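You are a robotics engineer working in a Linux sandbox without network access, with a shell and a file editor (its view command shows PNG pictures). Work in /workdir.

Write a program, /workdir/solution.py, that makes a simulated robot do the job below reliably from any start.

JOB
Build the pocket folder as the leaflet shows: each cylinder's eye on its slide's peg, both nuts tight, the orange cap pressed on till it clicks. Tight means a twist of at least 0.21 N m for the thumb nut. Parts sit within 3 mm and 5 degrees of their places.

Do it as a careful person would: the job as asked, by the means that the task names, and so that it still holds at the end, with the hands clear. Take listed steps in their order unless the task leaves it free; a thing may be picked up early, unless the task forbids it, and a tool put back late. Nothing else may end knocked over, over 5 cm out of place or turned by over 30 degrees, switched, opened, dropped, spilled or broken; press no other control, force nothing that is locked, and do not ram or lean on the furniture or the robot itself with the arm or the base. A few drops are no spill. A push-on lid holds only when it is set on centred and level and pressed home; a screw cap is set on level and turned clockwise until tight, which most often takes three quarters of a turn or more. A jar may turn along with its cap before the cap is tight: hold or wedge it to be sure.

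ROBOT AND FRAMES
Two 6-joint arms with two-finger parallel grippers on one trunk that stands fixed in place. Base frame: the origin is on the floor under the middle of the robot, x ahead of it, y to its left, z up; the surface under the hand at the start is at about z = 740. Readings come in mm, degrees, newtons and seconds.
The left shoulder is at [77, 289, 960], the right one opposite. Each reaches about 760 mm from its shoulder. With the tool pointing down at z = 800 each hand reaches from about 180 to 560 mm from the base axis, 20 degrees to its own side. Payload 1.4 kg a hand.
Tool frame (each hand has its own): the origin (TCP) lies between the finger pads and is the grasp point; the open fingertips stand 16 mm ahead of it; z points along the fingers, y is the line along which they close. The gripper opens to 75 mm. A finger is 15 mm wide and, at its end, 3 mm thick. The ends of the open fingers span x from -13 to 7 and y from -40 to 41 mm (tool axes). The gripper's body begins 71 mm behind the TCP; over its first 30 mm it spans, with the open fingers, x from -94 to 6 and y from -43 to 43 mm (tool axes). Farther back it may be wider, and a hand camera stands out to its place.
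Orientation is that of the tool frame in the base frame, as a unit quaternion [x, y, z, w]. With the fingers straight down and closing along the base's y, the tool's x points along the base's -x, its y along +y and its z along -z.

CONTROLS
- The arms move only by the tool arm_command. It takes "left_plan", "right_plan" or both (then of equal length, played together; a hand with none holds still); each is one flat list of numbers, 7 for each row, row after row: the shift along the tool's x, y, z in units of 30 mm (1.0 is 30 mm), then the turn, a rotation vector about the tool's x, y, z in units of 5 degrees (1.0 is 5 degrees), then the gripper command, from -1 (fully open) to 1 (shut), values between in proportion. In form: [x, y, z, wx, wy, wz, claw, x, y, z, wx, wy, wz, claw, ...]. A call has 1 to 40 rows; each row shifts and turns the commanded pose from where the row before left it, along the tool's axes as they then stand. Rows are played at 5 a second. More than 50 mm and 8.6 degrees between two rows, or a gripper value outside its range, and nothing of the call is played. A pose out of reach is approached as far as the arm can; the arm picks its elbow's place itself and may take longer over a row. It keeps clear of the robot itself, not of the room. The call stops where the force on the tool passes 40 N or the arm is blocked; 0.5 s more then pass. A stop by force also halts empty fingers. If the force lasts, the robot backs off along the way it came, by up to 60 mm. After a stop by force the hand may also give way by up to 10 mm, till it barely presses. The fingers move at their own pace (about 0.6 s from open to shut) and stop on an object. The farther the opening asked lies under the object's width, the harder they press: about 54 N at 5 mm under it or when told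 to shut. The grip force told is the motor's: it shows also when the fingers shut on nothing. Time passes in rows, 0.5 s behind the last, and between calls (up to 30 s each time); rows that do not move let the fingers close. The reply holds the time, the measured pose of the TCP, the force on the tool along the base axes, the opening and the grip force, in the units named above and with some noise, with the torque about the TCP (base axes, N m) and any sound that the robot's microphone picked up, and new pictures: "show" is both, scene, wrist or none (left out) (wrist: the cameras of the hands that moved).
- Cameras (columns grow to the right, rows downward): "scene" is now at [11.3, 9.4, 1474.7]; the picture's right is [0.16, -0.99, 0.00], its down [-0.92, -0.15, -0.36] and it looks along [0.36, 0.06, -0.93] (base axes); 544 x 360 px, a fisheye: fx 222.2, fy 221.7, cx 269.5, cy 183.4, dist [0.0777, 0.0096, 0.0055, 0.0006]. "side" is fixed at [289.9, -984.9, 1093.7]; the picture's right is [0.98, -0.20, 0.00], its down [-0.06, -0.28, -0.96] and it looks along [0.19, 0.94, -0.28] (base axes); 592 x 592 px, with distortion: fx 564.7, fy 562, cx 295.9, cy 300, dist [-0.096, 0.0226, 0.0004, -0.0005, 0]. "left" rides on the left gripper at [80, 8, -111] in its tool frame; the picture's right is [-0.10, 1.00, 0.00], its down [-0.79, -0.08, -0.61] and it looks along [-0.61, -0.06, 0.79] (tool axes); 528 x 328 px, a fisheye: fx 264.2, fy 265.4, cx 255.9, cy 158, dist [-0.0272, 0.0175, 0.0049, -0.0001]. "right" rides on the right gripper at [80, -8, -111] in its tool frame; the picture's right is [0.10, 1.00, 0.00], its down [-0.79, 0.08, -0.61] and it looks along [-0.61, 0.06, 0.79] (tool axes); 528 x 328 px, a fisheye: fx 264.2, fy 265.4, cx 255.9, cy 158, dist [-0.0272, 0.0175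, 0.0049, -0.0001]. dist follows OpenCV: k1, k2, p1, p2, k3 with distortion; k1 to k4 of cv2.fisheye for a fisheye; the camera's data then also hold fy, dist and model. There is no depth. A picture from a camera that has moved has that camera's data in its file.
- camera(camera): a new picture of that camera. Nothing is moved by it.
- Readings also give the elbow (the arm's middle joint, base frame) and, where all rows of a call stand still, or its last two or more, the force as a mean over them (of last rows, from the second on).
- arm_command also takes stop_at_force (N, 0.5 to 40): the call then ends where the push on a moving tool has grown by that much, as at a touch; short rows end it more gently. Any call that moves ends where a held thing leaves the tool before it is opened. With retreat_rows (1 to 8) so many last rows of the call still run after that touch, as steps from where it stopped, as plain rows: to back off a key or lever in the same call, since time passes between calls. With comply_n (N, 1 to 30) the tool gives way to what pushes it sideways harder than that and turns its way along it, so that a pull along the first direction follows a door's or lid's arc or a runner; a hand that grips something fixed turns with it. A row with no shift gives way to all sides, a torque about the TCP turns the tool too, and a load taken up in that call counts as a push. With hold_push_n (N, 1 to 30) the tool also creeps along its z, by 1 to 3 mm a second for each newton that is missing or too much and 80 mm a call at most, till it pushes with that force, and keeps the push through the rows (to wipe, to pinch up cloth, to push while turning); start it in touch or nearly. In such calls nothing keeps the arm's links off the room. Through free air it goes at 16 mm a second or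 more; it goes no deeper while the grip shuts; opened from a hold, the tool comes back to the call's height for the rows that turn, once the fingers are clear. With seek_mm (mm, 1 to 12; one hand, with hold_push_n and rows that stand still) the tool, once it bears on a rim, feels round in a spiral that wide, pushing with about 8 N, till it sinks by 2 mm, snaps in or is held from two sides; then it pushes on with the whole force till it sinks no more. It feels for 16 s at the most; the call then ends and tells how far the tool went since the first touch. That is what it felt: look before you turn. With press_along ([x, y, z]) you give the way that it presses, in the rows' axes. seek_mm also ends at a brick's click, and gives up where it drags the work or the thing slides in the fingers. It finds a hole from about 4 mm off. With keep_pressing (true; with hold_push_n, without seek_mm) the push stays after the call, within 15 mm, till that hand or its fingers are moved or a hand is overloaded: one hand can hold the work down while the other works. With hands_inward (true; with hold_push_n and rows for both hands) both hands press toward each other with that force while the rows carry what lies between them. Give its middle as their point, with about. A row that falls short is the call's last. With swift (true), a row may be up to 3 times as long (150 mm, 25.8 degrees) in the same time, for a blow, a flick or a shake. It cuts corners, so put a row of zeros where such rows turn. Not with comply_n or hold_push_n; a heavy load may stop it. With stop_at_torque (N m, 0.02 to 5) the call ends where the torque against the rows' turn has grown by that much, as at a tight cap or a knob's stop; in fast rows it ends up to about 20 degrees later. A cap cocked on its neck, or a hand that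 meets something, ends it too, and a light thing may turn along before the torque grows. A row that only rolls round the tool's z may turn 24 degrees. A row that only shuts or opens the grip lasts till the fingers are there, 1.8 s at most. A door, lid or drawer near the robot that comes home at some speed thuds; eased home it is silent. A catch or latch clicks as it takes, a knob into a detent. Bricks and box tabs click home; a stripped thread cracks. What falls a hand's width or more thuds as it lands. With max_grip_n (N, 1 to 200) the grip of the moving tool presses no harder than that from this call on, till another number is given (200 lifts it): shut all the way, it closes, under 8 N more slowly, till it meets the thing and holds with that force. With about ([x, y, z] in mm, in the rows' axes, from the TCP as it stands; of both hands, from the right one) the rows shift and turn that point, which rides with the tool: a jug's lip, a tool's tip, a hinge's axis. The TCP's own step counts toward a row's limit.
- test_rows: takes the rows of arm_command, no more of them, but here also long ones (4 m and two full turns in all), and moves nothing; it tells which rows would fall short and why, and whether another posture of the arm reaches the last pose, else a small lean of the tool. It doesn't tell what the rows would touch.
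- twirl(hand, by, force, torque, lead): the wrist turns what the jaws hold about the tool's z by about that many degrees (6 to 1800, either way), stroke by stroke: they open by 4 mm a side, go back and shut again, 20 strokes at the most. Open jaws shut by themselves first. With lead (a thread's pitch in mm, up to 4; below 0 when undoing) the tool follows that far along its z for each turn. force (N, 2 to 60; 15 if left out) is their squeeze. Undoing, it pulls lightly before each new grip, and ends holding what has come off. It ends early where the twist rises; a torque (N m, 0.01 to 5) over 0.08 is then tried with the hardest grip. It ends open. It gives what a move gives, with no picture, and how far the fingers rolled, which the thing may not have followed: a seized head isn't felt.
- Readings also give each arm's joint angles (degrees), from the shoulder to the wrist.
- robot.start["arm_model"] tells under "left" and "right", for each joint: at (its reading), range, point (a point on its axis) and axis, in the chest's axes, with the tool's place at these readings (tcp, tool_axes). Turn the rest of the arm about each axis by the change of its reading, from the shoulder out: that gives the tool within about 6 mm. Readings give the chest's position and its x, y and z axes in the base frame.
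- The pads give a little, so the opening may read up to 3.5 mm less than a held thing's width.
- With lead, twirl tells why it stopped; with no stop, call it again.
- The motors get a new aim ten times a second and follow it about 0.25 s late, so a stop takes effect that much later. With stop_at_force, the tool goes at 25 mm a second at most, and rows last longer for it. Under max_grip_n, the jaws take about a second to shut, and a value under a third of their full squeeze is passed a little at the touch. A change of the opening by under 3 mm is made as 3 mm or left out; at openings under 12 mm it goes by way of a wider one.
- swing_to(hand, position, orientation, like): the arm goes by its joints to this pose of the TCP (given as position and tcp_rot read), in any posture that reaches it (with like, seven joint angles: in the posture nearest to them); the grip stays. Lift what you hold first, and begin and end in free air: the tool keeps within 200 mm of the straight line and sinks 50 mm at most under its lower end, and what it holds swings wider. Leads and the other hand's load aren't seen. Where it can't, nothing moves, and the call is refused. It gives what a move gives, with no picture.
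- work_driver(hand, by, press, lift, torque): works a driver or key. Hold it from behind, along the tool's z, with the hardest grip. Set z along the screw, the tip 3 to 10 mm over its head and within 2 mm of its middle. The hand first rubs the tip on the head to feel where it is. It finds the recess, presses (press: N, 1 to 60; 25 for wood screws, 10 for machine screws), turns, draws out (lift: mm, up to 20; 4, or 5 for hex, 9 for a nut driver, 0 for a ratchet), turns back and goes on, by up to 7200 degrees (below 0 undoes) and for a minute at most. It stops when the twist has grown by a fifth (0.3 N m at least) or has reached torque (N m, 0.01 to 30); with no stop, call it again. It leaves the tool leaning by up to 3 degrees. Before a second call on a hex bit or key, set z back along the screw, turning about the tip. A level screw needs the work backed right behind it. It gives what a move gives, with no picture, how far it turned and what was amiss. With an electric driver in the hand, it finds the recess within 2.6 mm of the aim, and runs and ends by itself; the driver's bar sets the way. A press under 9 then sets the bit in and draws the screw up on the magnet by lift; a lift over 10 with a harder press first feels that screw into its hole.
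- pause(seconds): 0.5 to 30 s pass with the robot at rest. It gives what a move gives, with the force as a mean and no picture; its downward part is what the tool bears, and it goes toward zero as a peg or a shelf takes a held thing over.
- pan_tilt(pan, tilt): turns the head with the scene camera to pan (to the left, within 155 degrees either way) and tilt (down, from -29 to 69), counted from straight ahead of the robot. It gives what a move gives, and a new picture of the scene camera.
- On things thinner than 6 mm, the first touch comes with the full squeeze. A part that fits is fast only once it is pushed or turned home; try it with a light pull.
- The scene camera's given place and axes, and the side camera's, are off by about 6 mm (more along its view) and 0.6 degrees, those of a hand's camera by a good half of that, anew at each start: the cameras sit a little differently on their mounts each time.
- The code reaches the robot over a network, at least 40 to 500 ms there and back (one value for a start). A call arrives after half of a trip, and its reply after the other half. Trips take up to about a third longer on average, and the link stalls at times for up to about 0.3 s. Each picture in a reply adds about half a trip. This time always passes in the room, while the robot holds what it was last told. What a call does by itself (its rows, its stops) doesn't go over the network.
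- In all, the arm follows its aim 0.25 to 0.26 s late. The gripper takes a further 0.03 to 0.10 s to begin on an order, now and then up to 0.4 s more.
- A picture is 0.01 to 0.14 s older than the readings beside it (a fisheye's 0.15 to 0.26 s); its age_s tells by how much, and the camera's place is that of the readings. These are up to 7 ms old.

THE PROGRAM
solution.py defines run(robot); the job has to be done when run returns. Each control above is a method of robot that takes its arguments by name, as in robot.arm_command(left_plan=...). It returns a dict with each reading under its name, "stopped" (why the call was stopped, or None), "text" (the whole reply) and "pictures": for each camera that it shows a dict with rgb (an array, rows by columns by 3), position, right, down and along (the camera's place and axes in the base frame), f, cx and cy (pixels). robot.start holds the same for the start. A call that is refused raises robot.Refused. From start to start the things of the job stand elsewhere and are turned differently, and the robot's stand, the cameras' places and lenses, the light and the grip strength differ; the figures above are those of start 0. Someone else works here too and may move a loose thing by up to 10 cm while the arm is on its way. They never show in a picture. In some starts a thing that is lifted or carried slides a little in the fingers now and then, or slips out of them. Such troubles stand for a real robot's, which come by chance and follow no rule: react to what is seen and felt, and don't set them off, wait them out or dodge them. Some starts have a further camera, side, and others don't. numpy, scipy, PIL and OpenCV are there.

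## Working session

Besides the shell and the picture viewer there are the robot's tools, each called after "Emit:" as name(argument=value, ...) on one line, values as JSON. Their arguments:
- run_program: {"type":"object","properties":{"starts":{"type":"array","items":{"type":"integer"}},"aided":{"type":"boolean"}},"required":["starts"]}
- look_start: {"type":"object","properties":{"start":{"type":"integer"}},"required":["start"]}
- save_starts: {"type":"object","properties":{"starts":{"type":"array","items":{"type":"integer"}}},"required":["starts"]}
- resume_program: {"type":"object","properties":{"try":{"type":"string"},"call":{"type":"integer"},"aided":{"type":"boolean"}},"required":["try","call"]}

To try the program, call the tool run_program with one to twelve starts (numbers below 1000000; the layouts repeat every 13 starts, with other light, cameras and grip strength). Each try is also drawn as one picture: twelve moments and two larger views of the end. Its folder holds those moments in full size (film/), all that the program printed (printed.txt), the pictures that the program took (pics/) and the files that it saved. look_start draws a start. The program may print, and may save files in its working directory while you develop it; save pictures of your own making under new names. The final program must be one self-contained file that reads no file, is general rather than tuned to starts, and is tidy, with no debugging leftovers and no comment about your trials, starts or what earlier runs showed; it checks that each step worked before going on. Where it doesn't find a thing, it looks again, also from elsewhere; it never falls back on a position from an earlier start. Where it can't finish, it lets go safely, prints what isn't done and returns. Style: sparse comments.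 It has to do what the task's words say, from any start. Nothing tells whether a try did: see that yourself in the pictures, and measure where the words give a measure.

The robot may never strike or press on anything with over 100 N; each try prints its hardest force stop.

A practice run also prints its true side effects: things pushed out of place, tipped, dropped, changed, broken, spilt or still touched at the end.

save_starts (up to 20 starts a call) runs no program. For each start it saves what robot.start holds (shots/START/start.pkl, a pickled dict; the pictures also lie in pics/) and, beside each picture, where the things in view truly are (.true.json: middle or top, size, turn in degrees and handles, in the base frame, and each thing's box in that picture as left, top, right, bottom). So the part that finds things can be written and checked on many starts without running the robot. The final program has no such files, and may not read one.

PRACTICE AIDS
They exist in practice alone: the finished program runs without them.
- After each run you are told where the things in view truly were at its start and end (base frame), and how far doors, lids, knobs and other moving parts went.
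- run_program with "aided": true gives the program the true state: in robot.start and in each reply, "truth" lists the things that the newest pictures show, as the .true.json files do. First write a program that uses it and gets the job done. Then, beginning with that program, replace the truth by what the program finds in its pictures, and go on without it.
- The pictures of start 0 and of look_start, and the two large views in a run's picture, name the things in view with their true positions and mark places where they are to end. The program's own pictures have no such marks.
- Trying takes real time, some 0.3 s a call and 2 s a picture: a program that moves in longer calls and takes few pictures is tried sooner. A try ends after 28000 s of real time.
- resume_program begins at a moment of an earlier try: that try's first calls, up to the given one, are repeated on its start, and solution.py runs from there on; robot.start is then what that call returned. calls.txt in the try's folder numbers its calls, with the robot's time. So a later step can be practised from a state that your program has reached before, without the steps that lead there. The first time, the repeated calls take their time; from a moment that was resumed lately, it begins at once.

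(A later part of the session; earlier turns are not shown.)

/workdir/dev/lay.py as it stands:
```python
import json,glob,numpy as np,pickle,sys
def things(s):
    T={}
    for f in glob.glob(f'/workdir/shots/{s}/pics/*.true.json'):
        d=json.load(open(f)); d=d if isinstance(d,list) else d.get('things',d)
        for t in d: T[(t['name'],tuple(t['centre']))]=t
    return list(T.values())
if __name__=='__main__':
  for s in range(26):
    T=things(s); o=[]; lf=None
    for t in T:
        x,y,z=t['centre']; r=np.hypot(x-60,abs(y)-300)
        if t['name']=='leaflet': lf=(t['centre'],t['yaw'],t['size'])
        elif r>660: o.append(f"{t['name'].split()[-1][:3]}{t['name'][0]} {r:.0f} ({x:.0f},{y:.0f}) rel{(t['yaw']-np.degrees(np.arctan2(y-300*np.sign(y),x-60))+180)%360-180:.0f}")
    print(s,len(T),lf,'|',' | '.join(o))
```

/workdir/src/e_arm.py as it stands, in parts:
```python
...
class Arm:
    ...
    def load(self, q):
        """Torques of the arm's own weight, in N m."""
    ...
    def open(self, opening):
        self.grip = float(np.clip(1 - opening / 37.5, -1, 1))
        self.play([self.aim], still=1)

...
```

View /workdir/start0/pics/000_scene.png

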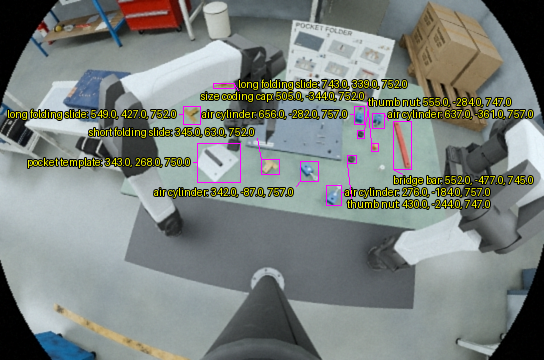

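View /workdir/start0/pics/000_side.png

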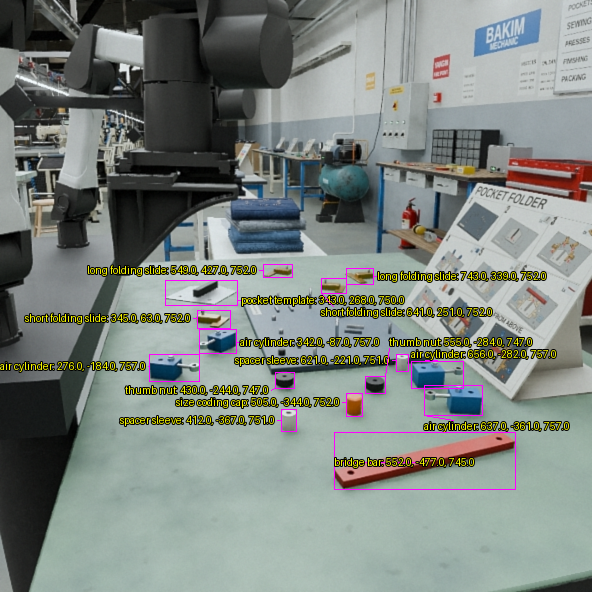

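```bash
cd /workdir; cat runs/014_start0/printed.txt | cut -c1-220 | head -150; cat dev/sv.py dev/j1.py dev/p1.py dev/d1.py dev/lib.py
```

```text
   look 0 #5 8s r [ 1.2 16.4  5.4  3.  -3.4  2.1] pla:0.94/329
 new cylinder [353.31 -81.75 756.85] 0.44 []
 new cylinder [ 649.67 -359.35  756.85] 0.63 []
 new cylinder [ 668.92 -279.12  756.85] 0.66 []
 new long slide [562.16 430.18 752.1 ] 0.33 []
 new cap [ 516.67 -340.46  751.  ] 0.63 []
 new template [355.59 274.38 750.  ] 0.75 []
 new nut [ 441.92 -239.84  747.38] 0.59 []
 new nut [ 567.42 -280.45  747.37] 0.55 []
 new sleeve [ 634.06 -217.62  750.7 ] 0.51 []
   look 1 #7 11s r [-5.6 -2.6  0.1  0.5 -0.1 -0.2] pla:0.91/354 cyl:0.96/158 cap:0.88/15 tem:0.96/128 nut:0.83/50 nut:0.81/38 sle:0.88/20
 new cylinder [353.58 -82.18 756.85] 0.78 [('cylinder', np.float64(0.44))]
 new cylinder [ 668.83 -279.34  756.85] 0.71 [('cylinder', np.float64(0.66))]
 new short slide [356.92  68.94 752.1 ] 0.44 []
 new long slide [563.07 432.33 752.1 ] 0.56 [('long slide', np.float64(0.33))]
   look 2 #9 15s r [ 0.3  0.6  2.6 -0.6  0.3  0.5] pla:0.91/393 cyl:0.96/112 nut?:0.81/8 nut:0.81/67 sle:0.94/46 cyl:0.88/126 cyl:0.91/101 sho:0.92/61
 new short slide [356.34  68.59 752.1 ] 0.62 [('short slide', np.float64(0.44))]
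   look 3 #11 19s r [ 0.2  1.3 -1.6 -0.4 -0.2  0. ] pla:0.89/87 nut:0.78/42 cyl:0.95/93 sho:0.91/56
 new cylinder [ 286.98 -178.53  756.85] 0.68 []
 new sleeve [ 424.05 -363.92  750.7 ] 0.49 []
   look 4 #13 23s r [-1.   1.4  1.6 -0.5  0.1 -0. ] pla:0.85/279 nut:0.80/41 cyl:0.94/80 cyl:0.97/94 sle:0.83/27
 new bar [ 563.8  -474.47  744.7 ] 0.35 []
   look 5 #15 26s r [-0.5 -0.6  0.4 -0.1  0.2  0.3] pla:0.90/421 cyl:0.95/84 cap:0.94/45 nut:0.92/62 nut:0.76/59 sle:0.92/41 cyl:0.88/89 bar:0.97/75
 new short slide [654.62 257.38 752.1 ] 0.52 []
 new short slide [757.1  345.98 752.1 ] 0.36 []
 new bar [ 562.99 -472.52  744.7 ] 0.65 [('bar', np.float64(0.35))]
   look 6 #17 30s r [ 0.1  0.1  0.6 -0.1  0.   0. ] pla:0.90/36 cyl:0.87/87 cap:0.95/40 nut:0.84/46 sle:0.93/33 cyl:0.88/75 sle:0.91/36 bar:0.97/60
   look 7 #20 36s l [-0.   1.4  4.  -2.6  2.  -0.6] pla:0.93/382 nut:0.72/36 cyl:0.91/104 lon:0.89/16 sho:0.98/97 cyl:0.90/89 sho:0.89/63
 new long slide [757.45 345.5  752.1 ] 0.51 [('short slide', np.float64(0.36))]
   look 8 #22 39s l [ 4.2 -1.1  0.4  0.2  0.1  0.3] pla:0.89/359 tem:0.93/87 nut:0.78/44 nut?:0.63/9 cyl:0.91/137 sho:0.87/117 cyl:0.90/103 sle:0.88/31
   look 9 #24 43s l [-0.5  0.   2.2 -0.6  0.  -0.4] pla:0.87/346 tem?:0.60/3 cyl:0.81/76 sho:0.92/78 sho:0.88/86 lon:0.89/73
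   look 10 #26 47s l [-0.8  3.6 -3.3 -0.8  0.2 -0.3] pla:0.85/78 tem:0.95/144 cyl:0.89/78 sho:0.86/70
 new long slide [563.26 434.02 752.1 ] 0.59 [('long slide', np.float64(0.56))]
 new short slide [655.39 256.44 752.1 ] 0.53 [('short slide', np.float64(0.52))]
   look 11 #28 51s l [ 2.3  3.   0.4 -0.5 -0.4 -0. ] pla:0.85/219 tem:0.98/133 sho:0.96/60
 new long slide [562.66 432.22 752.1 ] 0.65 [('long slide', np.float64(0.59))]
   look 12 #30 54s l [-0.2 -0.4  0.7 -0.1 -0.  -0.2] pla:0.88/350 lon:0.88/60 sho:0.93/72 lon:0.98/95
   look 13 #32 57s l [-0.2  0.1  0.2  0.  -0.  -0.1] pla:0.32/1 sho:0.93/57 lon:0.93/86
 new long slide [752.09 343.19 752.1 ] 0.56 [('long slide', np.float64(0.51))]
CHECKPOINT 32 before template 57s
PLAN template [355.65 273.01 750.  ] 1.562370694813783 left True (np.float64(19.999999999999993), array([ 10.25,  22.43, 133.35,  19.55, 107.87,  64.58]), array([ 36.26,  70.6 ,  40.08,  55.51, 100.87,  32.81]))
   look 14 #34 61s l [ 3.3 -0.6 -1.7  0.2  0.   0.2] pla:0.85/126 tem:0.93/183 sho:0.88/52 lon?:0.57/4
   look 15 #37 66s l [-0.9 -0.1  1.3 -0.   0.2 -0.2] pla:0.77/60 tem:0.95/225
 down [-0.79  0.46  0.77 -0.03 -0.1  -0.75] -0.45524932251203154
   look 16 #39 68s l [-0.4  0.   0.1 -0.1 -0.  -0.1] pla:0.83/61 tem:0.93/197
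 shut 16.0 [-1.04 -0.19  0.86  0.07 -0.26 -0.54]
CHECKPOINT 40 held template 70s
   look 17 #42 75s l [ 1.7 -3.  -0.   0.3 -0.3  0.3] pla:0.89/571 tem:0.93/196 [ 0.1 -0.1  0.1  0.  -0.1  0.1]
   look 18 #44 77s l [-0.6  1.4  0.7 -0.4  0.1 -0.3] pla:0.88/548 tem:0.92/194 [ 0.   0.  -0.  -0.   0.   0.1]
 hover [-4.89 -4.54  9.6  -1.22  0.96  0.65]
   look 19 #46 80s l [ 0.2  0.8 -0.6 -0.1  0.1 -0. ] pla:0.89/540 tem:0.91/191 [ 0.1 -0.2  0.1 -0.8 -0.6  0.2]
 touch 0 [-4.1  -4.06  8.12 -1.84 -0.13  0.06] [9.6, -5.1, 6.8]
   look 20 #48 82s l [-0.4  0.7  0.5 -0.2 -0.1 -0.1] pla:0.88/554 tem:0.93/191 [-0. -0. -0. -0. -0. -0.]
 hover [-6.9  -8.03 16.48 -2.76  0.62  0.71]
   look 21 #50 84s l [ 0.4 -0.8 -0.3  0.2  0.2  0. ] pla:0.83/557 tem:0.87/175 [ 0.  -0.1 -0.  -0.   0.   0. ]
 touch 1 [ 0.08  0.24  1.22 -0.09  0.34  0.13] [1.4, -0.6, 1.4]
   look 22 #52 86s l [ 0.   0.1 -0.2 -0.   0.   0. ] pla:0.84/558 tem:0.92/183 [-0.1  0.  -0.  -0.  -0.   0. ]
 touch 1 [ 0.11  0.3   1.09 -0.06  0.29  0.15] [3.8, -2.3, 4.0]
   look 23 #56 90s l [-1.7  0.2  2.1 -0.3 -0.3 -0.1] pla:0.84/544 tem:0.96/157
SEATED template [ 0.    0.32  0.54  0.33 -0.04  0.11]
CHECKPOINT 56 before long slide 90s
PLAN long slide [560.44 430.89 752.1 ] 2.873226219822927 left True (np.float64(40.00000000000001), array([ -7.74,  49.47,  91.49,  11.17, 116.24,  34.68]), array([ 48.73,  71.39,  43.18,  39.46, 118.16,  39.71]))
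   look 24 #59 96s l [ 0.5 -0.6 -0.2  0.2  0.   0. ] lon:0.89/120 lon:0.96/85
   look 25 #62 102s l [ 0.1 -0.  -0.9  0.2 -0.1  0.1] lon:0.89/125
 down [-1.73 -2.02 -2.55  0.61 -0.3   0.32] 3.064668970277239
   look 26 #65 104s l [-0.   0.3 -0.1  0.  -0.  -0. ] lon:0.91/102
 shut 42.1 [-0.17  0.02  0.66 -0.02 -0.68 -0.16]
CHECKPOINT 66 held long slide 107s
   look 27 #68 113s l [ 1.1 -1.  -2.4  0.3 -0.2  0.4] pla:0.80/492 lon:0.83/106 [-0.1  0.1  0.3  0.3  0.1  0.2]
   look 28 #70 116s l [ 0.4  0.5  1.8 -0.1  0.1 -0.2] pla:0.78/487 lon:0.81/106 [-0.1  0.4 -0.2  0.1  0.3  0. ]
 hover [-0.77 -0.44 13.75 -0.84  0.1  -0.07]
   look 29 #72 118s l [-0.4  0.2  0.7 -0.1  0.  -0. ] pla:0.75/484 lon:0.89/96 [-0.1  0.6 -0.2  0.1  0.1 -0.1]
 touch 0 [-1.39  1.91  3.5   0.48  0.41  0.21] [-0.9, 0.8, 2.8]
   look 30 #74 120s l [-0.   2.  -0.8 -0.1 -0.   0. ] pla:0.71/480 lon:0.87/96 [ 0.  -0.   0.  -0.  -0.1 -0. ]
 touch 0 [-0.85  2.02  2.41  1.12  0.58  0.3 ] [-1.3, 0.0, 4.3]
   look 31 #76 122s l [-0.4 -1.   0.5  0.  -0.  -0.1] pla:0.77/482 lon:0.90/96 [ 0.   0.1 -0.   0.  -0.1 -0.1]
 hover [-1.47  1.4   1.52  0.73  0.77  0.19]
   look 32 #78 124s l [ 0.4 -1.4  0.8  0.1  0.1  0. ] pla:0.76/483 lon:0.89/96 [-0.1 -0.4  0.2 -0.   0.   0.2]
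 touch 1 [-1.26  1.52  1.    0.36  0.16  0.52] [1.7, 1.2, 2.4]
   look 33 #82 129s l [-1.3  0.6 -0.4 -0.2  0.1 -0.2] pla:0.86/498 lon:0.85/124
SEATED long slide [-0.89  0.61  0.01  0.21  0.56  0.35]
CHECKPOINT 82 before long slide 129s
PLAN long slide [753.44 341.27 752.1 ] 10.067893149657813 left False (np.float64(50.0), array([-2.67, 80.78, 34.87, 16.9 , 92.03, -0.05]), array([  2.19,  43.24, 111.86, -13.48, 120.73,  28.48]))
   look 34 #84 135s l [-0.2 -0.9 -1.1  0.4 -0.1  0. ] lon:0.94/132
   look 35 #87 141s l [-0.8  0.1 -1.2  0.4 -0.1 -0.1] lon:0.87/121
 down [-2.75 -0.64 -2.37 -0.03 -0.1   0.  ] 3.6307431919261717
   look 36 #90 144s l [ 0.1  0.4 -0.2  0.1 -0.   0. ] lon:0.85/109
 shut 21.4 [ 2.34  0.09  2.19  0.01 -0.04  0.07]
   look 37 #93 149s l [-0.  0.  0. -0. -0.  0.] lon:0.78/109 [ 1.7 -0.1  0.3 -0.1 -1.4 -0.1]
PLAN long slide [554.58 361.79 752.1 ] 1.1970581462044718 left True (np.float64(10.000000000000012), array([ -5.7 ,  64.77,  54.4 ,  57.72,  81.45, -56.31]), array([26.12, 62.77, 55.4 , 55.5 , 93.64, 24.01]))
   look 38 #101 164s l [-0.9  1.7 -0.8  0.1  0.   0. ] pla:0.87/154 sho:0.93/54 sho:0.85/83 lon:0.90/149
   look 39 #104 170s l [ 0.  -0.9 -0.4  0.   0.1 -0.3] pla:0.80/150 lon:0.90/152
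 down [ 0.63  2.49 -1.19 -0.45 -0.06 -0.58] 1.0664722494591388
   look 40 #106 172s l [ 0.2  0.  -0.3  0.   0.   0. ] pla:0.87/164 lon:0.91/128
 shut 42.5 [ 0.45  0.35 -0.53 -0.31  0.01 -0.23]
CHECKPOINT 107 held long slide 174s
   look 41 #109 178s l [ 0.5 -0.6  0.3  0.1 -0.1  0. ] pla:0.85/485 lon:0.92/128 [-0.1  0.   0.  -0.1  0.   0.3]
   look 42 #111 180s l [ 0.6  0.3  0.3 -0.   0.   0. ] pla:0.83/477 lon:0.90/128 [-0.   0.   0.   0.  -0.1  0.1]
 hover [ 1.52 -1.01 12.38 -0.09 -0.57 -0.07]
   look 43 #113 182s l [-0.2  0.3  0.2 -0.1  0.  -0.1] pla:0.84/488 lon:0.87/128 [-0.1  0.1  0.2 -0.1  0.1  0. ]
 touch 0 [ 1.21  0.38  5.82 -0.04  0.06  0.1 ] [1.5, 0.8, 4.9]
   look 44 #115 184s l [-0.2  0.7 -0.6 -0.1  0.  -0. ] pla:0.86/455 lon:0.93/128 [ 0.2 -0.3 -0.3 -0.3 -0.2 -0.1]
 hover [ 3.95  6.48  7.84  1.15 -0.95  0.21]
   look 45 #117 187s l [ 0.2 -0.4  0.4  0.1  0.   0. ] pla:0.86/485 lon:0.92/128 [-0.   0.1  0.1  0.  -0.1  0.1]
 touch 1 [ 0.45 -0.33  5.78  0.22 -0.32  0.33] [4.5, -2.0, 6.8]
   look 46 #119 189s l [ 0.1  0.4 -0.4 -0.  -0.   0. ] pla:0.87/459 lon:0.93/128 [ 0.1 -0.3 -0.4 -0.3 -0.1 -0.1]
 hover [ 3.22  4.64  8.48  1.31 -1.08  0.16]
   look 47 #121 192s l [ 0.  -0.2  0.3  0.  -0.   0. ] pla:0.89/457 lon:0.90/128 [-0.1  0.2  0.3  0.1  0.   0.2]
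 touch 2 [ 0.8   2.26  5.85  0.67 -0.23 -0.17] [5.7, -1.5, 7.4]
   look 48 #123 194s l [ 0.   0.2 -0.3 -0.1 -0.   0. ] pla:0.88/449 lon:0.91/128 [ 0.1 -0.2 -0.3 -0.2 -0.  -0.2]
 hover [ 3.32  6.5   8.96  1.72 -0.88 -0.13]
   look 49 #125 196s l [-0.1 -0.4  0.4  0.1  0.1 -0. ] pla:0.87/472 lon:0.90/106 [-0.  -0.1 -0.  -0.3 -0.1 -0.1]
 touch 3 [-0.65 -1.22 -0.44 -0.37 -0.25 -0.15] [2.9, -0.1, 2.4]
   look 50 #129 201s l [-0.4  0.2  0.3 -0.2 -0.  -0. ] pla:0.85/457 lon:0.87/124
SEATED long slide [-0.4  -0.98 -0.76 -0.53  0.05 -0.42]
CHECKPOINT 129 before short slide 201s
PLAN short slide [357.32  68.82 752.1 ] 4.902486703240701 right True (np.float64(25.000000000000004), array([  48.32,   56.44,   69.44,   57.47,   64.56, -108.87]), array([ 27.59,  72.7 ,  35.03,  53.65, 108.77,  47.12])
   look 51 #132 212s r [ 0.  -0.5 -0.2  0.   0.3  0.3] pla:0.88/55 cyl:0.94/138 sho:0.95/118
   look 52 #135 218s r [ 0.4 -0.2 -2.7  0.6  0.1  0. ] pla:0.79/99 sho:0.88/118
 down [ 2.2  -0.14 -2.96  0.42  0.74  0.35] 1.7512164253012088
   look 53 #137 220s r [-0.2  0.5 -0.4  0.2  0.1 -0. ] pla:0.78/100 sho:0.88/103
 shut 21.1 [ 2.65  0.03 -3.33  0.2   1.05  0.02]
CHECKPOINT 138 held short slide 222s
   look 54 #140 230s r [-7.  -0.5 -0.2  0.6 -0.8  0.5] pla:0.80/432 sho:0.84/103 [ 0.7  0.  -0.5  0.1 -0.6 -0.1]
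   look 55 #142 233s r [-5.3 -0.3  0.6  0.5 -0.6  0.3] pla:0.83/416 sho:0.90/101 [-0.5  0.1  0.4  0.1  0.2 -0.1]
 hover [-17.73 -28.05   4.05  -4.63   4.08  -0.93]
   look 56 #144 236s r [-0.6  0.1 -1.4  0.   0.  -0.1] pla:0.85/434 sho:0.87/102 [ 0.3 -0.   0.   0.2  0.  -0.2]
 touch 0 [-24.45 -28.59   4.76  -5.85   3.99   0.3 ] [-3.9, -1.9, 8.3]
   look 57 #146 238s r [ 1.1 -1.1  2.  -0.2  0.   0.2] pla:0.87/378 sho:0.89/101 [-0.3  0.1  0.2  0.1  0.1  0.1]
 hover [-33.78 -40.78   5.92  -8.26   5.89  -0.28]
   look 58 #148 241s r [-1.1  0.9  0.1  0.3 -0.3  0. ] pla:0.85/398 sho:0.83/102 [ 0.  -0.   0.   0.1  0.3  0.1]
 touch 1 [-53.01 -72.9   14.36 -14.64  10.6   -0.61] [5.0, 2.0, 9.8]
   look 59 #150 242s r [-0.1  0.5  0.  -0.  -0.   0.1] pla:0.80/397 sho:0.81/102 [ 0.   0.  -0.   0.1  0.   0.1]
 hover [-53.05 -72.91  14.33 -14.54  10.64  -0.62]
   look 60 #152 245s r [-0.2  0.4 -0.5 -0.   0.   0. ] pla:0.84/406 sho:0.80/101 [ 0.6  0.3 -0.4  0.2 -0.2  0.4]
 touch 2 [-53.27 -73.43  14.22 -15.06   9.99   0.32] [-1.6, -0.9, 10.3]
   look 61 #154 247s r [ 0.   0.4 -0.7 -0.2  0.1  0.1] pla:0.83/392 sho:0.95/100 [-0.8 -0.2  0.6 -0.1  0.4  0.3]
 hover [-49.72 -68.3   13.19 -14.07   9.5    0.53]
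   look 62 #156 250s r [-0.6  0.1  0.2  0.2 -0.2  0.1] pla:0.83/388 sho:0.95/100 [-0.1  0.1  0.1  0.2 -0.   0.3]
 touch 3 [-49.75 -68.64  13.12 -13.59   9.45  -0.46] [0.1, -0.7, 12.1]
   look 63 #158 251s r [ 0.  -0.1 -0.1  0.  -0.   0. ] pla:0.83/388 sho:0.93/100 [ 0.1  0.1 -0.   0.2 -0.1  0.2]
 hover [-49.64 -68.62  13.05 -13.36   9.41  -0.25]
   look 64 #160 254s r [-0.3  0.3 -0.2  0.  -0.  -0. ] pla:0.83/387 sho:0.91/98 [-0.4  0.1  0.   0.3  1.7 -0.2]
 touch 4 [-49.71 -68.67  12.86 -13.44  10.53  -0.6 ] [-2.6, -0.5, 15.0]
   look 65 #162 256s r [ 1.7 -0.9  0.4 -0.2  0.2  0. ] pla:0.61/385 sho:0.84/97 [ 0.2 -0.  -0.2  0.   1.2 -0.1]
 hover [-48.5  -69.29  12.22 -13.24  11.86  -1.23]
   look 66 #164 259s r [-1.8  1.  -1.5  0.2 -0.2 -0. ] pla:0.81/387 sho:0.92/96 [-0.9 -0.   0.3  0.   2.5 -0.2]
 touch 5 [-49.44 -68.41  12.58 -15.34  11.85  -0.01] [-1.1, 0.5, 17.4]
   look 67 #166 261s r [ 2.4 -0.5  0.1 -0.6  0.5 -0.2] pla:0.81/388 sho:0.90/96 [-0.1  0.1 -0.1  0.   1.4  0.2]
 hover [-49.86 -69.47  12.86 -15.72  13.33  -0.35]
from lib import *
def load(run=None):
    d=sorted(glob.glob(f'/workdir/runs/{run or ""}*/log.pkl'))[-1]; return pickle.load(open(d,'rb'))[:2]
def getview(L,V,k):
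    d=V[k]; v=View(L[d['i']][2]['pictures'][d['h']]); v.pose=d['pose']; v.free&=np.unpackbits(d['free']).reshape(v.free.shape)>0
    return v,[Thing(kind,pose) for kind,pose,_ in d['things']]
if __name__=='__main__':
    run,mode,ks=sys.argv[1],sys.argv[2],list(map(int,sys.argv[3:])); L,V=load(run if run!='-' else None); ims=[]
    for k in ks:
        v,th=getview(L,V,k)
        if 'r' in mode: th=[]
        im=draw(v,th,3.5)[330:930,630:1230] if 'z' in mode else draw(v,th,1.8 if len(ks)<=4 else 1.2)
        im=im.copy(); cv2.putText(im,str(k),(5,20),0,.7,(0,255,255),2); ims.append(im)
    sheet(ims,3 if 'z' in mode or len(ks)>4 else 2)
from sv import *
L,V=load(sys.argv[1]); h=sys.argv[2]; s=SIDE[h]; lo,hi=int(sys.argv[3]),int(sys.argv[4]); C=None
for i,(n,k,r) in enumerate(L):
    if n=='swing_to' and k['hand']==h:
        C=shift(*k['position']); C[:3,:3]=Rotation.from_quat(k['orientation']).as_matrix()
    if n=='arm_command' and h+'_plan' in k:
        P=[]
        for row in np.reshape(k[h+'_plan'],(-1,7)): C=C@twist(row[:6]*[30,30,30,5,5,5]); P.append(C)
        if lo<=i<=hi:
            q=np.delete(r[h+'_joint angles'],2); a=inverse(s,C)
            print(i,len(P),'q',q,'aim-q',a-q,'cmd-read',C[:3,3]-readT(r,h)[:3,3],r[h+'_contact_force'])
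            if 'p' in sys.argv[5:]: print('     path',*[(p[:3,3]-C[:3,3]).round(0) for p in P])
from lib import *
import lay
from d1 import PL
LEAF={}
class Fake:
    def __init__(s): s.start=pickle.load(open('/workdir/shots/0/start.pkl','rb'))
def world(s):
    job=Job(Fake()); job.plate=Thing('plate',planar(*PL[s],DECK,0))
    if s==12: job.leaflet=Thing('leaflet',planar(720,0,TABLE,0))
    else:
        L,V=pickle.load(open(f'/workdir/runs/013_start{s}/log.pkl','rb')); v=View(L[3][2]['pictures']['scene']); p=find_plate(v); job.leaflet=find_leaflet(v,p); job.leaflet.pose=job.plate.pose@inv(p.pose)@job.leaflet.pose
    job.parts=[Thing(KIND[t['name']],planar(*t['centre'][:2],TABLE,t['yaw'])) for t in lay.things(s) if t['name'] in KIND]
    return job
if __name__=='__main__':
 for s in map(int,sys.argv[1:]):
    job=world(s); t0=time.time(); out=[]
    for kind,seats,entry in STEPS:
        seats=list(seats)
        while seats:
            goals=np.vstack([variants(kind,job.plate.pose@seat) for seat in seats])
            plans=[(p,)+job.plan(p,goals,entry+30) for p in job.loose(kind)]
            if not plans: out.append('MISSING'); break
            part,cost,arm,i,goal,direct=min(plans,key=lambda p:p[1]); G=grasps(kind)[0]
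            if np.isinf(cost):
                r=np.hypot(part.middle[0]-60,abs(part.middle[1])-300); out.append(f'[{kind[:3]} FAR {r:.0f}]'); d=unit(part.pose[:3,3]-[60,300*np.sign(part.middle[1]),TABLE]); part.pose=shift(*-d*50)@part.pose
                if r<500: seats.pop(); job.parts.remove(part)
                continue
            out.append(f'{kind[:3]}{"" if direct else "*"}{arm.name[0]}{tilt(G[i]@FLIP):.0f}:{cost:.0f}'); part.pose=goal; job.busy=arm
            if direct: part.seat=goal; del seats[int(np.argmin([norm((job.plate.pose@seat-goal)[:3,3]) for seat in seats]))]
    print(s,f'{time.time()-t0:.0f}s',*out)
from sv import *
import lay
PL={0:(548,-20),1:(492,124),2:(504,-112),3:(554,-26),4:(554,90),5:(544,82),6:(540,-36),7:(554,18),8:(506,-12),9:(502,-22),10:(548,-8),11:(536,-82),12:(552,-16)}
def truths(L,s,plate):
    T={}
    for n,k,r in L:
        for t in r.get('truth',[]): T[(t['name'],tuple(t['centre']))]=t
    for t in lay.things(s%13): T[(t['name'],tuple(t['centre']))]=t
    off=plate@inv(planar(*PL[s%13],DECK,0))
    return [Thing(KIND[t['name']],off@planar(*t['centre'][:2],TABLE,t['yaw'])) for t in T.values() if t['name'] in KIND]
if __name__=='__main__':
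  for s in map(int,sys.argv[2:]):
    L,V=pickle.load(open(f'/workdir/runs/{sys.argv[1]}_start{s}/log.pkl','rb'))
    plate=Thing('plate',V[0]['things'][0][1]); hv=View(L[3][2]['pictures']['scene']); p=find_plate(hv); leaf=find_leaflet(hv,p); leaf.pose=plate.pose@inv(p.pose)@leaf.pose
    parts=truths(L,s,plate.pose); hits={t:[] for t in parts}; t0=time.time(); ims=[]
    for k in range(len(V)):
        v,_=getview(L,V,k); F=spot(v,plate,[leaf])
        for f in F:
            t=min(parts,key=lambda t:norm(t.middle-f.middle)); d=norm(t.middle-f.middle); dy=wrap(bearing(f.pose[:3,0])-bearing(t.pose[:3,0]))
            if f.kind in ROUND: dy=0
            if f.kind=='bar': dy=wrap(2*dy)/2
            if t.kind==f.kind and d<25 and abs(dy)<12: hits[t].append(f.quality)
            else: print('  BAD',s,k,f.kind,f.middle,f'{f.quality:.2f}',t.kind,round(d),round(dy),round(norm(f.middle-v.pose[:3,3])))
    print(s,round(time.time()-t0),' '.join(f'{t.kind[:3]}:{max(h,default=0):.2f}x{len(h)}' for t,h in hits.items()))
import glob,os,pickle,sys,time
os.environ['OMP_NUM_THREADS']='1'
dbg=lambda *a: None
exec(''.join(open(f).read() for f in sorted(glob.glob('/workdir/src/[a-y]_*.py'))))
np.set_printoptions(precision=2,suppress=True,linewidth=180)
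KIND={'pocket template':'template','long folding slide':'long slide','short folding slide':'short slide','air cylinder':'cylinder','bridge bar':'bar','spacer sleeve':'sleeve','thumb nut':'nut','size coding cap':'cap'}
def draw(view,things,sc=2,flip=True,mask=False):
    im=cv2.resize(view.rgb[...,::-1],None,fx=sc,fy=sc,interpolation=cv2.INTER_CUBIC)
    for t in things:
        for u,v in view.outline(t,things)[1]:
            cv2.circle(im,(int(((u+.5)*sc-.5)*16),int(((v+.5)*sc-.5)*16)),10,(255,0,255),-1,cv2.LINE_AA,4)
    if mask:
        m=cv2.resize(view.free.astype(np.uint8),None,fx=sc,fy=sc,interpolation=cv2.INTER_NEAREST)
        im[cv2.morphologyEx(m,cv2.MORPH_GRADIENT,np.ones((2,2)))>0]=(0,255,255)
    return im[::-1,::-1].copy() if flip else im
def sheet(ims,cols,name='a'):
    H=max(i.shape[0] for i in ims); W=max(i.shape[1] for i in ims)
    M=np.zeros((H*((len(ims)+cols-1)//cols),W*cols,3),np.uint8)
    for k,im in enumerate(ims): M[k//cols*H:k//cols*H+im.shape[0],k%cols*W:k%cols*W+im.shape[1]]=im
    cv2.imwrite(f'/workdir/v/{name}.png',M)
def readT(r,h):
    T=shift(*r[h+'_position']); T[:3,:3]=Rotation.from_quat(r[h+'_tcp_rot']).as_matrix(); return T
```

```bash
cd /workdir; grep -l "seek_mm" dev/*.py runs/*/calls.txt 2>/dev/null; grep -l hold_push dev/*.py runs/*/calls.txt; cat dev/t3.py dev/t4.py dev/t5.py dev/t6.py dev/mov0.py | cut -c1-240
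```

```text
dev/e5.py
dev/e5.py
from shapes0 import *
import time
L = pickle.load(open('../runs/005_start0/log.pkl','rb'))
masks=pickle.load(open('masks.pkl','rb'))
SH = {n: build(n) for n in NAMES}
things = {}
for i,r in enumerate(L):
    for t in r.get('truth',[]):
        things.setdefault((t['name'],tuple(t['centre']),t['yaw']),[]).append(i)
OBJ=[('plate',[551,-17.5,752,0],0,99)]+[(k[0],[k[1][0],k[1][1],740,k[2]],0 if v[0]<16 else 16,15 if v[-1]==15 else 99) for k,v in things.items() if k[0] in SH]
rng=np.random.default_rng(0)
def fitcam(p,Tc,scene,coarse=True):
    piv=rigid(p=(0,0,0))
    for rep in range(2 if coarse else 0):
        S=[visible(p,Tc,scene,k) for k in range(len(scene))]
        P=np.vstack([app(scene[k][1],s[1]) for k,s in enumerate(S)]); n=np.vstack([s[3] for s in S]); w=np.concatenate([np.minimum(s[5],2) for s in S])
        sel=rng.permutation(len(P))[:400]
        uv,J=jac(lambda x:p.uv(app(inv(Tc@twist(x)),P[sel])),6)
        x,c=anneal(p,uv,J,n[sel],w[sel],np.array([7,7,7,3,3,3.])*(1 if rep==0 else .4),rng); Tc=Tc@twist(x)
    for reach in (4,3,2,2):
        S=[visible(p,Tc,scene,k) for k in range(len(scene))]
        P=np.vstack([app(scene[k][1],s[1]) for k,s in enumerate(S)]); n=np.vstack([s[3] for s in S]); w0=np.concatenate([np.minimum(s[5],2) for s in S])
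        uv,J=jac(lambda x:p.uv(app(inv(Tc@twist(x)),P)),6); A=np.einsum('pi,pij->pj',n,J)
        d,w=pick(*p.search(uv,n,reach),reach/1.5); x=np.zeros(6)
        for it in range(5):
            W=w*w0/(1+((d-A@x)/(reach/3))**2); x=np.linalg.solve(A.T@(A*W[:,None])+np.eye(6)*.01,A.T@(W*d))
        Tc=Tc@twist(x)
    return Tc,((np.abs(d-A@x)<1)*(w>0)*w0).sum()/w0.sum()
if __name__=='__main__':
    V=[];ims=[]
    for i,r in enumerate(L):
      for h in SIDE:
        if i>1 and h in r.get('pictures',{}):
            p=Pic(r['pictures'][h]); p.mask=masks[h]
            scene=[(SH[n],planar(*q)) for n,q,a,b in OBJ if a<=i<=b]
            Tc,c=max((fitcam(p,p.T,scene) for _ in range(2)),key=lambda a:a[1])
            E=inv(p.T)@Tc; print(i,h,round(c,2),E[:3,3],D(cv2.Rodrigues(E[:3,:3])[0].ravel()),flush=True)
            V.append((i,h,Tc,c))
            if i in (10,17,47,54): ims.append(draw(p,Tc,scene,1.8))
    pickle.dump(V,open('views.pkl','wb'))
    cv2.imwrite('../v/a.png',np.vstack([np.hstack(ims[:2]),np.hstack(ims[2:])]))
from t3 import *
from scipy.optimize import least_squares
V=pickle.load(open('views.pkl','rb')); G,OP,cams=pickle.load(open('ba.pkl','rb'))
def tq(h,q):
    p,R,(sh,el,j4,w)=fk(h,q,True)
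    er=rz(-SIDE[h]*q[0])[:,0]; et=rz(-SIDE[h]*q[0])[:,1]
    ms=[(1.5,(sh+el)/2),(1.0,(el+j4)/2),(.45,j4),(.4,w),(.7,w+R@[0,0,70])]
    t2=sum(m*((c-sh)@er) for m,c in ms); t3=sum(m*((c-el)@er) for m,c in ms[1:]); t4=sum(m*((c-j4)@er) for m,c in ms[3:]); t5=.7*70*R[:,2]@et
    return np.array([0,t2,t3,t4,t5,0])*9.81e-3
for h in SIDE:
    data=[]
    for (i,hh,_,_),Tc in zip(V,cams):
        if hh!=h or i in (32,33,34,35,57,58,59,60): continue
        r=L[i]; p=np.array(r[h+'_position']); R=Rot.from_quat(r[h+'_tcp_rot']).as_matrix()
        q=np.delete(r[h+'_joint angles'],2); qp=np.delete(L[i-1][h+'_joint angles'],2)
        data.append((i,q,np.sign(q-qp),Tc,inv(rigid(R,p))@camT(r['pictures'][h]),tq(h,q)))
    M=data[0][4]
    for mode in ['off','off+mount','off+mount+grav','off+mount+grav+dir','off+mount+grav+base','off+mount+grav+sin','off+mount+grav+dir+base+sin+sgn']:
        def res(x,out=False):
            rr=[]
            for i,q,sg,Tc,_,t in data:
                dq=x[:6]+('grav' in mode)*x[12:18]*t+('dir' in mode)*x[18:24]*sg+('sin' in mode)*(x[30:36]*np.sin(RAD(q))+x[36:42]*np.cos(RAD(q)))+('sgn' in mode)*x[42:48]*np.tanh(t*5)
                p,R=fk(h,q+dq); B=planar(60,300*SIDE[h],960,0); T=B@twist(x[24:30]*('base' in mode))@inv(B)@rigid(R,p)@M@twist(x[6:12]*('mount' in mode))
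                E=inv(T)@Tc; rr.append(np.r_[E[:3,3],3*D(cv2.Rodrigues(E[:3,:3])[0].ravel())])
            rr=np.array(rr)
            return rr if out else np.r_[rr.ravel(),x*.03]
        x=least_squares(res,np.zeros(48),loss='soft_l1').x; rr=res(x,True)
        print(h,mode,'rms',np.sqrt((rr**2).mean(0))/[1,1,1,3,3,3]); print(x.reshape(-1,6)[np.abs(x.reshape(-1,6)).sum(1)>.01])
from vis0 import *
np.set_printoptions(precision=2, suppress=True, linewidth=200)
for s in range(13):
    r=pickle.load(open(f'../shots/{s}/start.pkl','rb'))
    for h in SIDE:
        p=r['pictures'][h]; M=inv(rigid(Rot.from_quat(r[h+'_tcp_rot']).as_matrix(),r[h+'_position']))@camT(p)
        print(s,h,M[:3,3],D(Rot.from_matrix(M[:3,:3]).as_euler('xyz')),p['f'],p['fy'],p['cx'],p['cy'],p['dist'].round(4).tolist(),p['rgb'].shape)
    p=r['pictures']['scene']; print('   ',p['position'],p['f'],p['rgb'].shape,r['head pan, tilt'],r['chest position'])
from vis0 import *
L=pickle.load(open('../runs/005_start0/log.pkl','rb'))
for h in SIDE:
    st=np.array([r['pictures'][h]['rgb'] for r in L[1:] if h in r.get('pictures',{})]).astype(np.float32)
    m=np.median(st,0)[...,::-1]; m=np.clip((m/255)**.6*330,0,255).astype(np.uint8)
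    im=cv2.resize(m[100:,60:470],None,fx=4,fy=4,interpolation=cv2.INTER_CUBIC)
    for u in range(60,470,20):
        cv2.putText(im,str(u),((u-60)*4,12),0,.4,(0,0,255)); im[::8,(u-60)*4+2]=(0,0,255)
    for v in range(100,328,20):
        cv2.putText(im,str(v),(0,(v-100)*4),0,.4,(0,0,255)); im[(v-100)*4+2,::8]=(0,0,255)
    cv2.imwrite(f'../v/{h}.png',im)
cv2.imwrite('../v/a.png',np.vstack([cv2.imread('../v/left.png'),cv2.imread('../v/right.png')]))
L=pickle.load(open('../runs/006_start0/log.pkl','rb'))
ims=[]
for i in (5,7):
    m=L[i]['pictures']['right']['rgb'][...,::-1]; m=np.clip((m/255)**.5*400,0,255).astype(np.uint8)
    im=cv2.resize(m[100:,60:470],None,fx=4,fy=4,interpolation=cv2.INTER_CUBIC)
    for u in range(60,470,20):
        cv2.putText(im,str(u),((u-60)*4,12),0,.4,(0,0,255)); im[::8,(u-60)*4+2]=(0,0,255)
    for v in range(100,328,20):
        cv2.putText(im,str(v),(0,(v-100)*4),0,.4,(0,0,255)); im[(v-100)*4+2,::8]=(0,0,255)
    ims.append(im)
cv2.imwrite('../v/b.png',np.vstack(ims))
import pickle, os, time
def tool(h, p, lean=0., roll=0., yaw=None):
    if yaw is None:
        yaw = D(np.arctan2(p[1]-300*SIDE[h], p[0]-60))
    return rz(yaw) @ ry(-lean) @ rz(roll) @ FLIP
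class Bot:
    def __init__(s, robot):
        s.robot = robot; s.r = robot.start; s.log = [s.r]; s.g = {'left': -1, 'right': -1}; s.cmd = {h: s.pose(h) for h in SIDE}
    def pose(s, h):
        return np.array(s.r[h+'_position']), Rot.from_quat(s.r[h+'_tcp_rot']).as_matrix()
    def q(s, h): return np.delete(s.r[h+'_joint angles'], 2)
    def call(s, name, **k):
        s.r = getattr(s.robot, name)(**k); s.log.append(s.r); return s.r
    def rows(s, h, poses):
        out = []
        for (p0, R0), (p1, R1) in zip(poses, poses[1:]):
            out += list(R0.T @ (p1-p0)/30) + list(D(Rot.from_matrix(R0.T @ R1).as_rotvec())/5) + [s.g[h]]
        return out
    def path(s, h, p, R, joint=True, step=30, ang=6):
        p0, R0 = s.cmd[h]; p = np.array(p, float); s.cmd[h] = (p, R)
        rv = Rot.from_matrix(R0.T @ R).as_rotvec()
        n = max(1, int(np.ceil(max(np.linalg.norm(p-p0)/step, D(np.linalg.norm(rv))/ang))))
        if not joint:
            return [(p0+(p-p0)*t, R0 @ Rot.from_rotvec(rv*t).as_matrix()) for t in np.linspace(0,1,n+1)]
        q0 = ik(h, p0, R0)[0]; q1, m = ik(h, p, R)
        if m < 0 or (q1 < LO).any() or (q1 > HI).any(): print('UNREACH', p, q1.round(0), m)
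        n = int(n*1.2)+1
        return [(p0,R0)]+[fk(h, q0+(q1-q0)*t) for t in np.linspace(0,1,n+1)[1:]]
    def go(s, h, p, R, show='none', joint=True, still=1, step=30, **k):
        rows = s.rows(h, s.path(h, p, R, joint, step)) + [0,0,0,0,0,0,s.g[h]]*still
        while len(rows) > 280:
            s.call('arm_command', **{h+'_plan': rows[:280]}, **k); rows = rows[280:]
        if show != 'none': k['show'] = show
        s.call('arm_command', **{h+'_plan': rows}, **k)
        p1, R1 = s.pose(h)
        print(len(s.log)-1, h, np.round(p), (p1-p).round(1), D(Rot.from_matrix(R1 @ R.T).as_rotvec()).round(2), s.r['stopped'], s.r[h+'_contact_force'], s.q(h))
    def save(s): pickle.dump(s.log, open('log.pkl','wb'))
```

```bash
cd /workdir/dev; python3 j1.py 014 left 40 60 p | cut -c1-330; python3 j1.py 014 right 138 150 | cut -c1-250; python3 - <<'E'
import pickle
L,V=pickle.load(open('/workdir/runs/014_start0/log.pkl','rb'))
print(L[46-1][2]['text'])
E
```

```text
40 6 q [ 10.4  18.8 131.9  26.4 108.3  65.6] aim-q [ 0.24 -1.99 -1.58  1.    0.63  0.18] cmd-read [13.27 -1.92 14.17] [-0.6, 0.7, -7.9]
     path [ -4.   1. -32.] [  0.  -0. -23.] [  0.  -0. -15.] [ 0. -0. -8.] [-0. -0.  0.] [0. 0. 0.]
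41 18 q [ 36.4  70.5  36.3  62.  101.6  34.5] aim-q [ 0.29 -0.19 -1.71 -0.02  0.36 -0.34] cmd-read [ 5.82 -6.06 10.12] [-10.7, 8.9, -3.9]
     path [-152.  276.    8.] [-126.  259.   15.] [-101.  241.   22.] [-78. 221.  29.] [-58. 199.  35.] [-39. 177.  40.] [-24. 154.  44.] [-10. 131.  48.] [  0. 107.  52.] [ 8. 83. 54.] [14. 60. 56.] [16. 36. 58.] [16. 14. 59.] [14. -8. 59.] [ 8. -5. 29.] [ 0. -0.  0.] [ 0. -0.  0.] [0. 0. 0.]
43 7 q [ 36.3  71.3  36.1  60.2 101.3  33.9] aim-q [ 0.35  0.13 -0.04 -1.5   0.87  0.51] cmd-read [ 4.69 -4.78  0.19] [-0.1, 1.1, -1.3]
     path [ 6.  4. 39.] [ 6.  4. 39.] [ 2.  1. 19.] [0. 0. 7.] [ 0. -0.  2.] [0. 0. 0.] [0. 0. 0.]
45 11 q [ 36.2  70.8  37.9  58.4 100.6  33. ] aim-q [ 0.53  0.82  1.18 -3.77  1.38  1.02] cmd-read [  5.42  -6.42 -11.46] [9.6, -5.1, 6.8]
     path [ 2.  3. 32.] [ 6.  5. 50.] [ 6.  5. 50.] [ 2.  1. 31.] [ 0. -0. 20.] [ 0. -0. 15.] [ 0. -0. 13.] [ 0. -0.  9.] [ 0. -0.  4.] [ 0.  0. -0.] [0. 0. 0.]
47 5 q [ 36.2  70.6  35.7  62.  100.9  33.7] aim-q [ 0.52 -1.02 -0.8  -0.02  1.07  0.31] cmd-read [ 4.59 -5.57 13.61] [0.6, 0.2, -3.4]
     path [  3.  -3. -26.] [  2.  -1. -17.] [ 0. -0. -7.] [ 0. -0.  0.] [0. 0. 0.]
49 10 q [ 36.8  71.6  38.1  56.3 102.2  33.2] aim-q [ 0.43  0.15  1.26 -2.64  1.04  0.67] cmd-read [ 2.7  -4.06 -6.6 ] [1.4, -0.6, 1.4]
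     path [ 6.  5. 49.] [ 6.  5. 49.] [ 2.  1. 30.] [ 0. -0. 20.] [ 0. -0. 15.] [ 0. -0. 13.] [ 0. -0.  9.] [ 0. -0.  4.] [0. 0. 0.] [0. 0. 0.]
51 2 q [ 36.8  71.6  38.1  56.2 102.2  33.2] aim-q [ 0.43  0.4   1.72 -3.25  1.04  0.67] cmd-read [  2.54  -3.96 -10.51] [3.8, -2.3, 4.0]
     path [0. 0. 0.] [0. 0. 0.]
53 2 q [ 36.7  71.5  38.1  56.3 102.1  33.1] aim-q [ 0.09 -0.09 -0.29 -0.28 -0.03 -0.25] cmd-read [ 1.48 -2.54  2.6 ] [1.5, -2.2, 1.6]
     path [-0.  0. -0.] [0. 0. 0.]
54 2 q [ 36.7  71.5  38.1  56.3 102.1  33.2] aim-q [ 0.09 -0.09 -0.29 -0.28 -0.03 -0.35] cmd-read [ 1.58 -2.44  2.5 ] [-1.1, 0.2, -0.3]
     path [-0.  0. -0.] [0. 0. 0.]
55 7 q [ 36.7  71.3  31.3  64.  102.2  33.2] aim-q [ 0.06 -0.45 -1.08  1.28 -0.14 -0.39] cmd-read [-0.88 -0.88  8.55] [-0.7, 0.2, -1.3]
     path [  3.  -3. -30.] [  3.  -2. -22.] [  3.  -2. -14.] [ 2. -2. -6.] [ 2. -2.  2.] [-0. -0.  0.] [0. 0. 0.]
57 20 q [ -7.4  43.5  88.4  20.1 115.1  33.7] aim-q [ 0.11  0.76  0.63 -0.71 -0.02 -0.42] cmd-read [-3.19 -1.16 -8.11] [0.0, 0.2, 2.2]
     path [ -41. -431.   39.] [ -36. -434.   63.] [ -16. -407.   62.] [   2. -378.   62.] [  17. -348.   61.] [  30. -317.   60.] [  40. -285.   60.] [  48. -252.   59.] [  53. -219.   58.] [  55. -185.   57.] [  55. -151.   56.] [  51. -118.   55.] [ 46. -85.  55.] [ 37. -53.  54.] [ 26. -22.  53.] [13.  8. 52.] [ 7.  4. 26.] [
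58 2 q [ -7.4  43.5  88.4  20.1 115.1  33.7] aim-q [ 0.11  0.76  0.63 -0.71 -0.02 -0.42] cmd-read [-3.19 -1.36 -8.11] [0.6, 0.0, 1.7]
     path [0. 0. 0.] [0. 0. 0.]
60 7 q [ -7.7  45.9  90.5  13.3 115.8  33.6] aim-q [ 0.36  1.2   0.74 -1.07  0.76  0.49] cmd-read [ -3.98  -1.64 -12.02] [0.1, 0.6, 2.8]
     path [10.  8. 32.] [10.  8. 32.] [ 4.  3. 16.] [-0. -0.  7.] [ 0. -0.  2.] [0. 0. 0.] [0. 0. 0.]
138 7 q [  48.5   54.1   69.1   61.3   65.2 -108.5] aim-q [ 0.27 -1.91 -1.33  0.94  0.24  0.35] cmd-read [ 4.17  7.29 20.39] [-0.4, -0.9, -4.4]
139 36 q [ 28.4  72.1  29.7  61.4 107.8  48.1] aim-q [-0.23  1.66 -2.15  1.04  0.74  0.52] cmd-read [ 1.95 -4.01 -5.49] [-4.9, -2.3, -0.6]
141 9 q [ 28.2  79.8  18.4  70.2 107.6  47.5] aim-q [ 0.45  2.14 -1.4  -0.96  0.99  0.49] cmd-read [  2.36   2.98 -12.67] [-4.8, -2.5, 2.9]
143 11 q [ 29.   81.   16.1  72.2 108.3  46.8] aim-q [ 0.06  2.82  0.9  -6.06  0.68  0.76] cmd-read [ 12.15   5.97 -28.35] [-3.9, -1.9, 8.3]
145 7 q [ 29.   80.   17.3  75.8 108.4  47.5] aim-q [ 0.04 -1.54 -0.3   3.33  0.58  0.05] cmd-read [-7.04 -4.96 15.2 ] [1.8, 0.2, -4.0]
147 11 q [ 28.8  78.5  20.   82.7 108.7  47.4] aim-q [ 0.    5.63 -3.    4.3   0.44  0.15] cmd-read [-20.67 -12.48 -31.02] [5.0, 2.0, 9.8]
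149 3 q [ 28.8  78.4  20.   82.7 108.7  47.5] aim-q [-0.    3.05 -3.    4.3   0.44  0.04] cmd-read [-12.94  -8.75 -10.35] [-2.5, -2.3, 2.5]
clock: 79.8
left_position: [499.1, -12.3, 781.1]
left_tcp_rot: [0.017, 0.989, 0.012, 0.145]
left_contact_force: [9.6, -5.1, 6.8]
left_ft_torque: [-0.05, 0.51, -0.12]
left_grip_width: 16.0
left_finger_force: 54.2
left_joint angles: [36.2, 70.8, 0.0, 37.9, 58.4, 100.6, 33.0]
left_elbow: [277.0, 140.8, 1046.9]
right_position: [280.4, -510.7, 947.7]
right_tcp_rot: [0.303, 0.953, 0.001, 0.018]
right_contact_force: [4.6, -3.2, 0.9]
right_ft_torque: [-0.09, 0.01, -0.06]
right_grip_width: 74.9
right_finger_force: 0.1
right_joint angles: [-43.1, 15.3, 0.0, 94.2, 68.6, 89.0, -7.9]
right_elbow: [125.1, -360.9, 1215.0]
left joints allow a turn about the tool's z of: [150.0, -80.0]
chest position: [0.1, 0.1, 960.2]
chest axes: [[1.0, 0.0, 0.0001], [0.0, 1.0, 0.0], [-0.0001, 0.0, 1.0]]
head pan, tilt: [0.0, 58.0]
```

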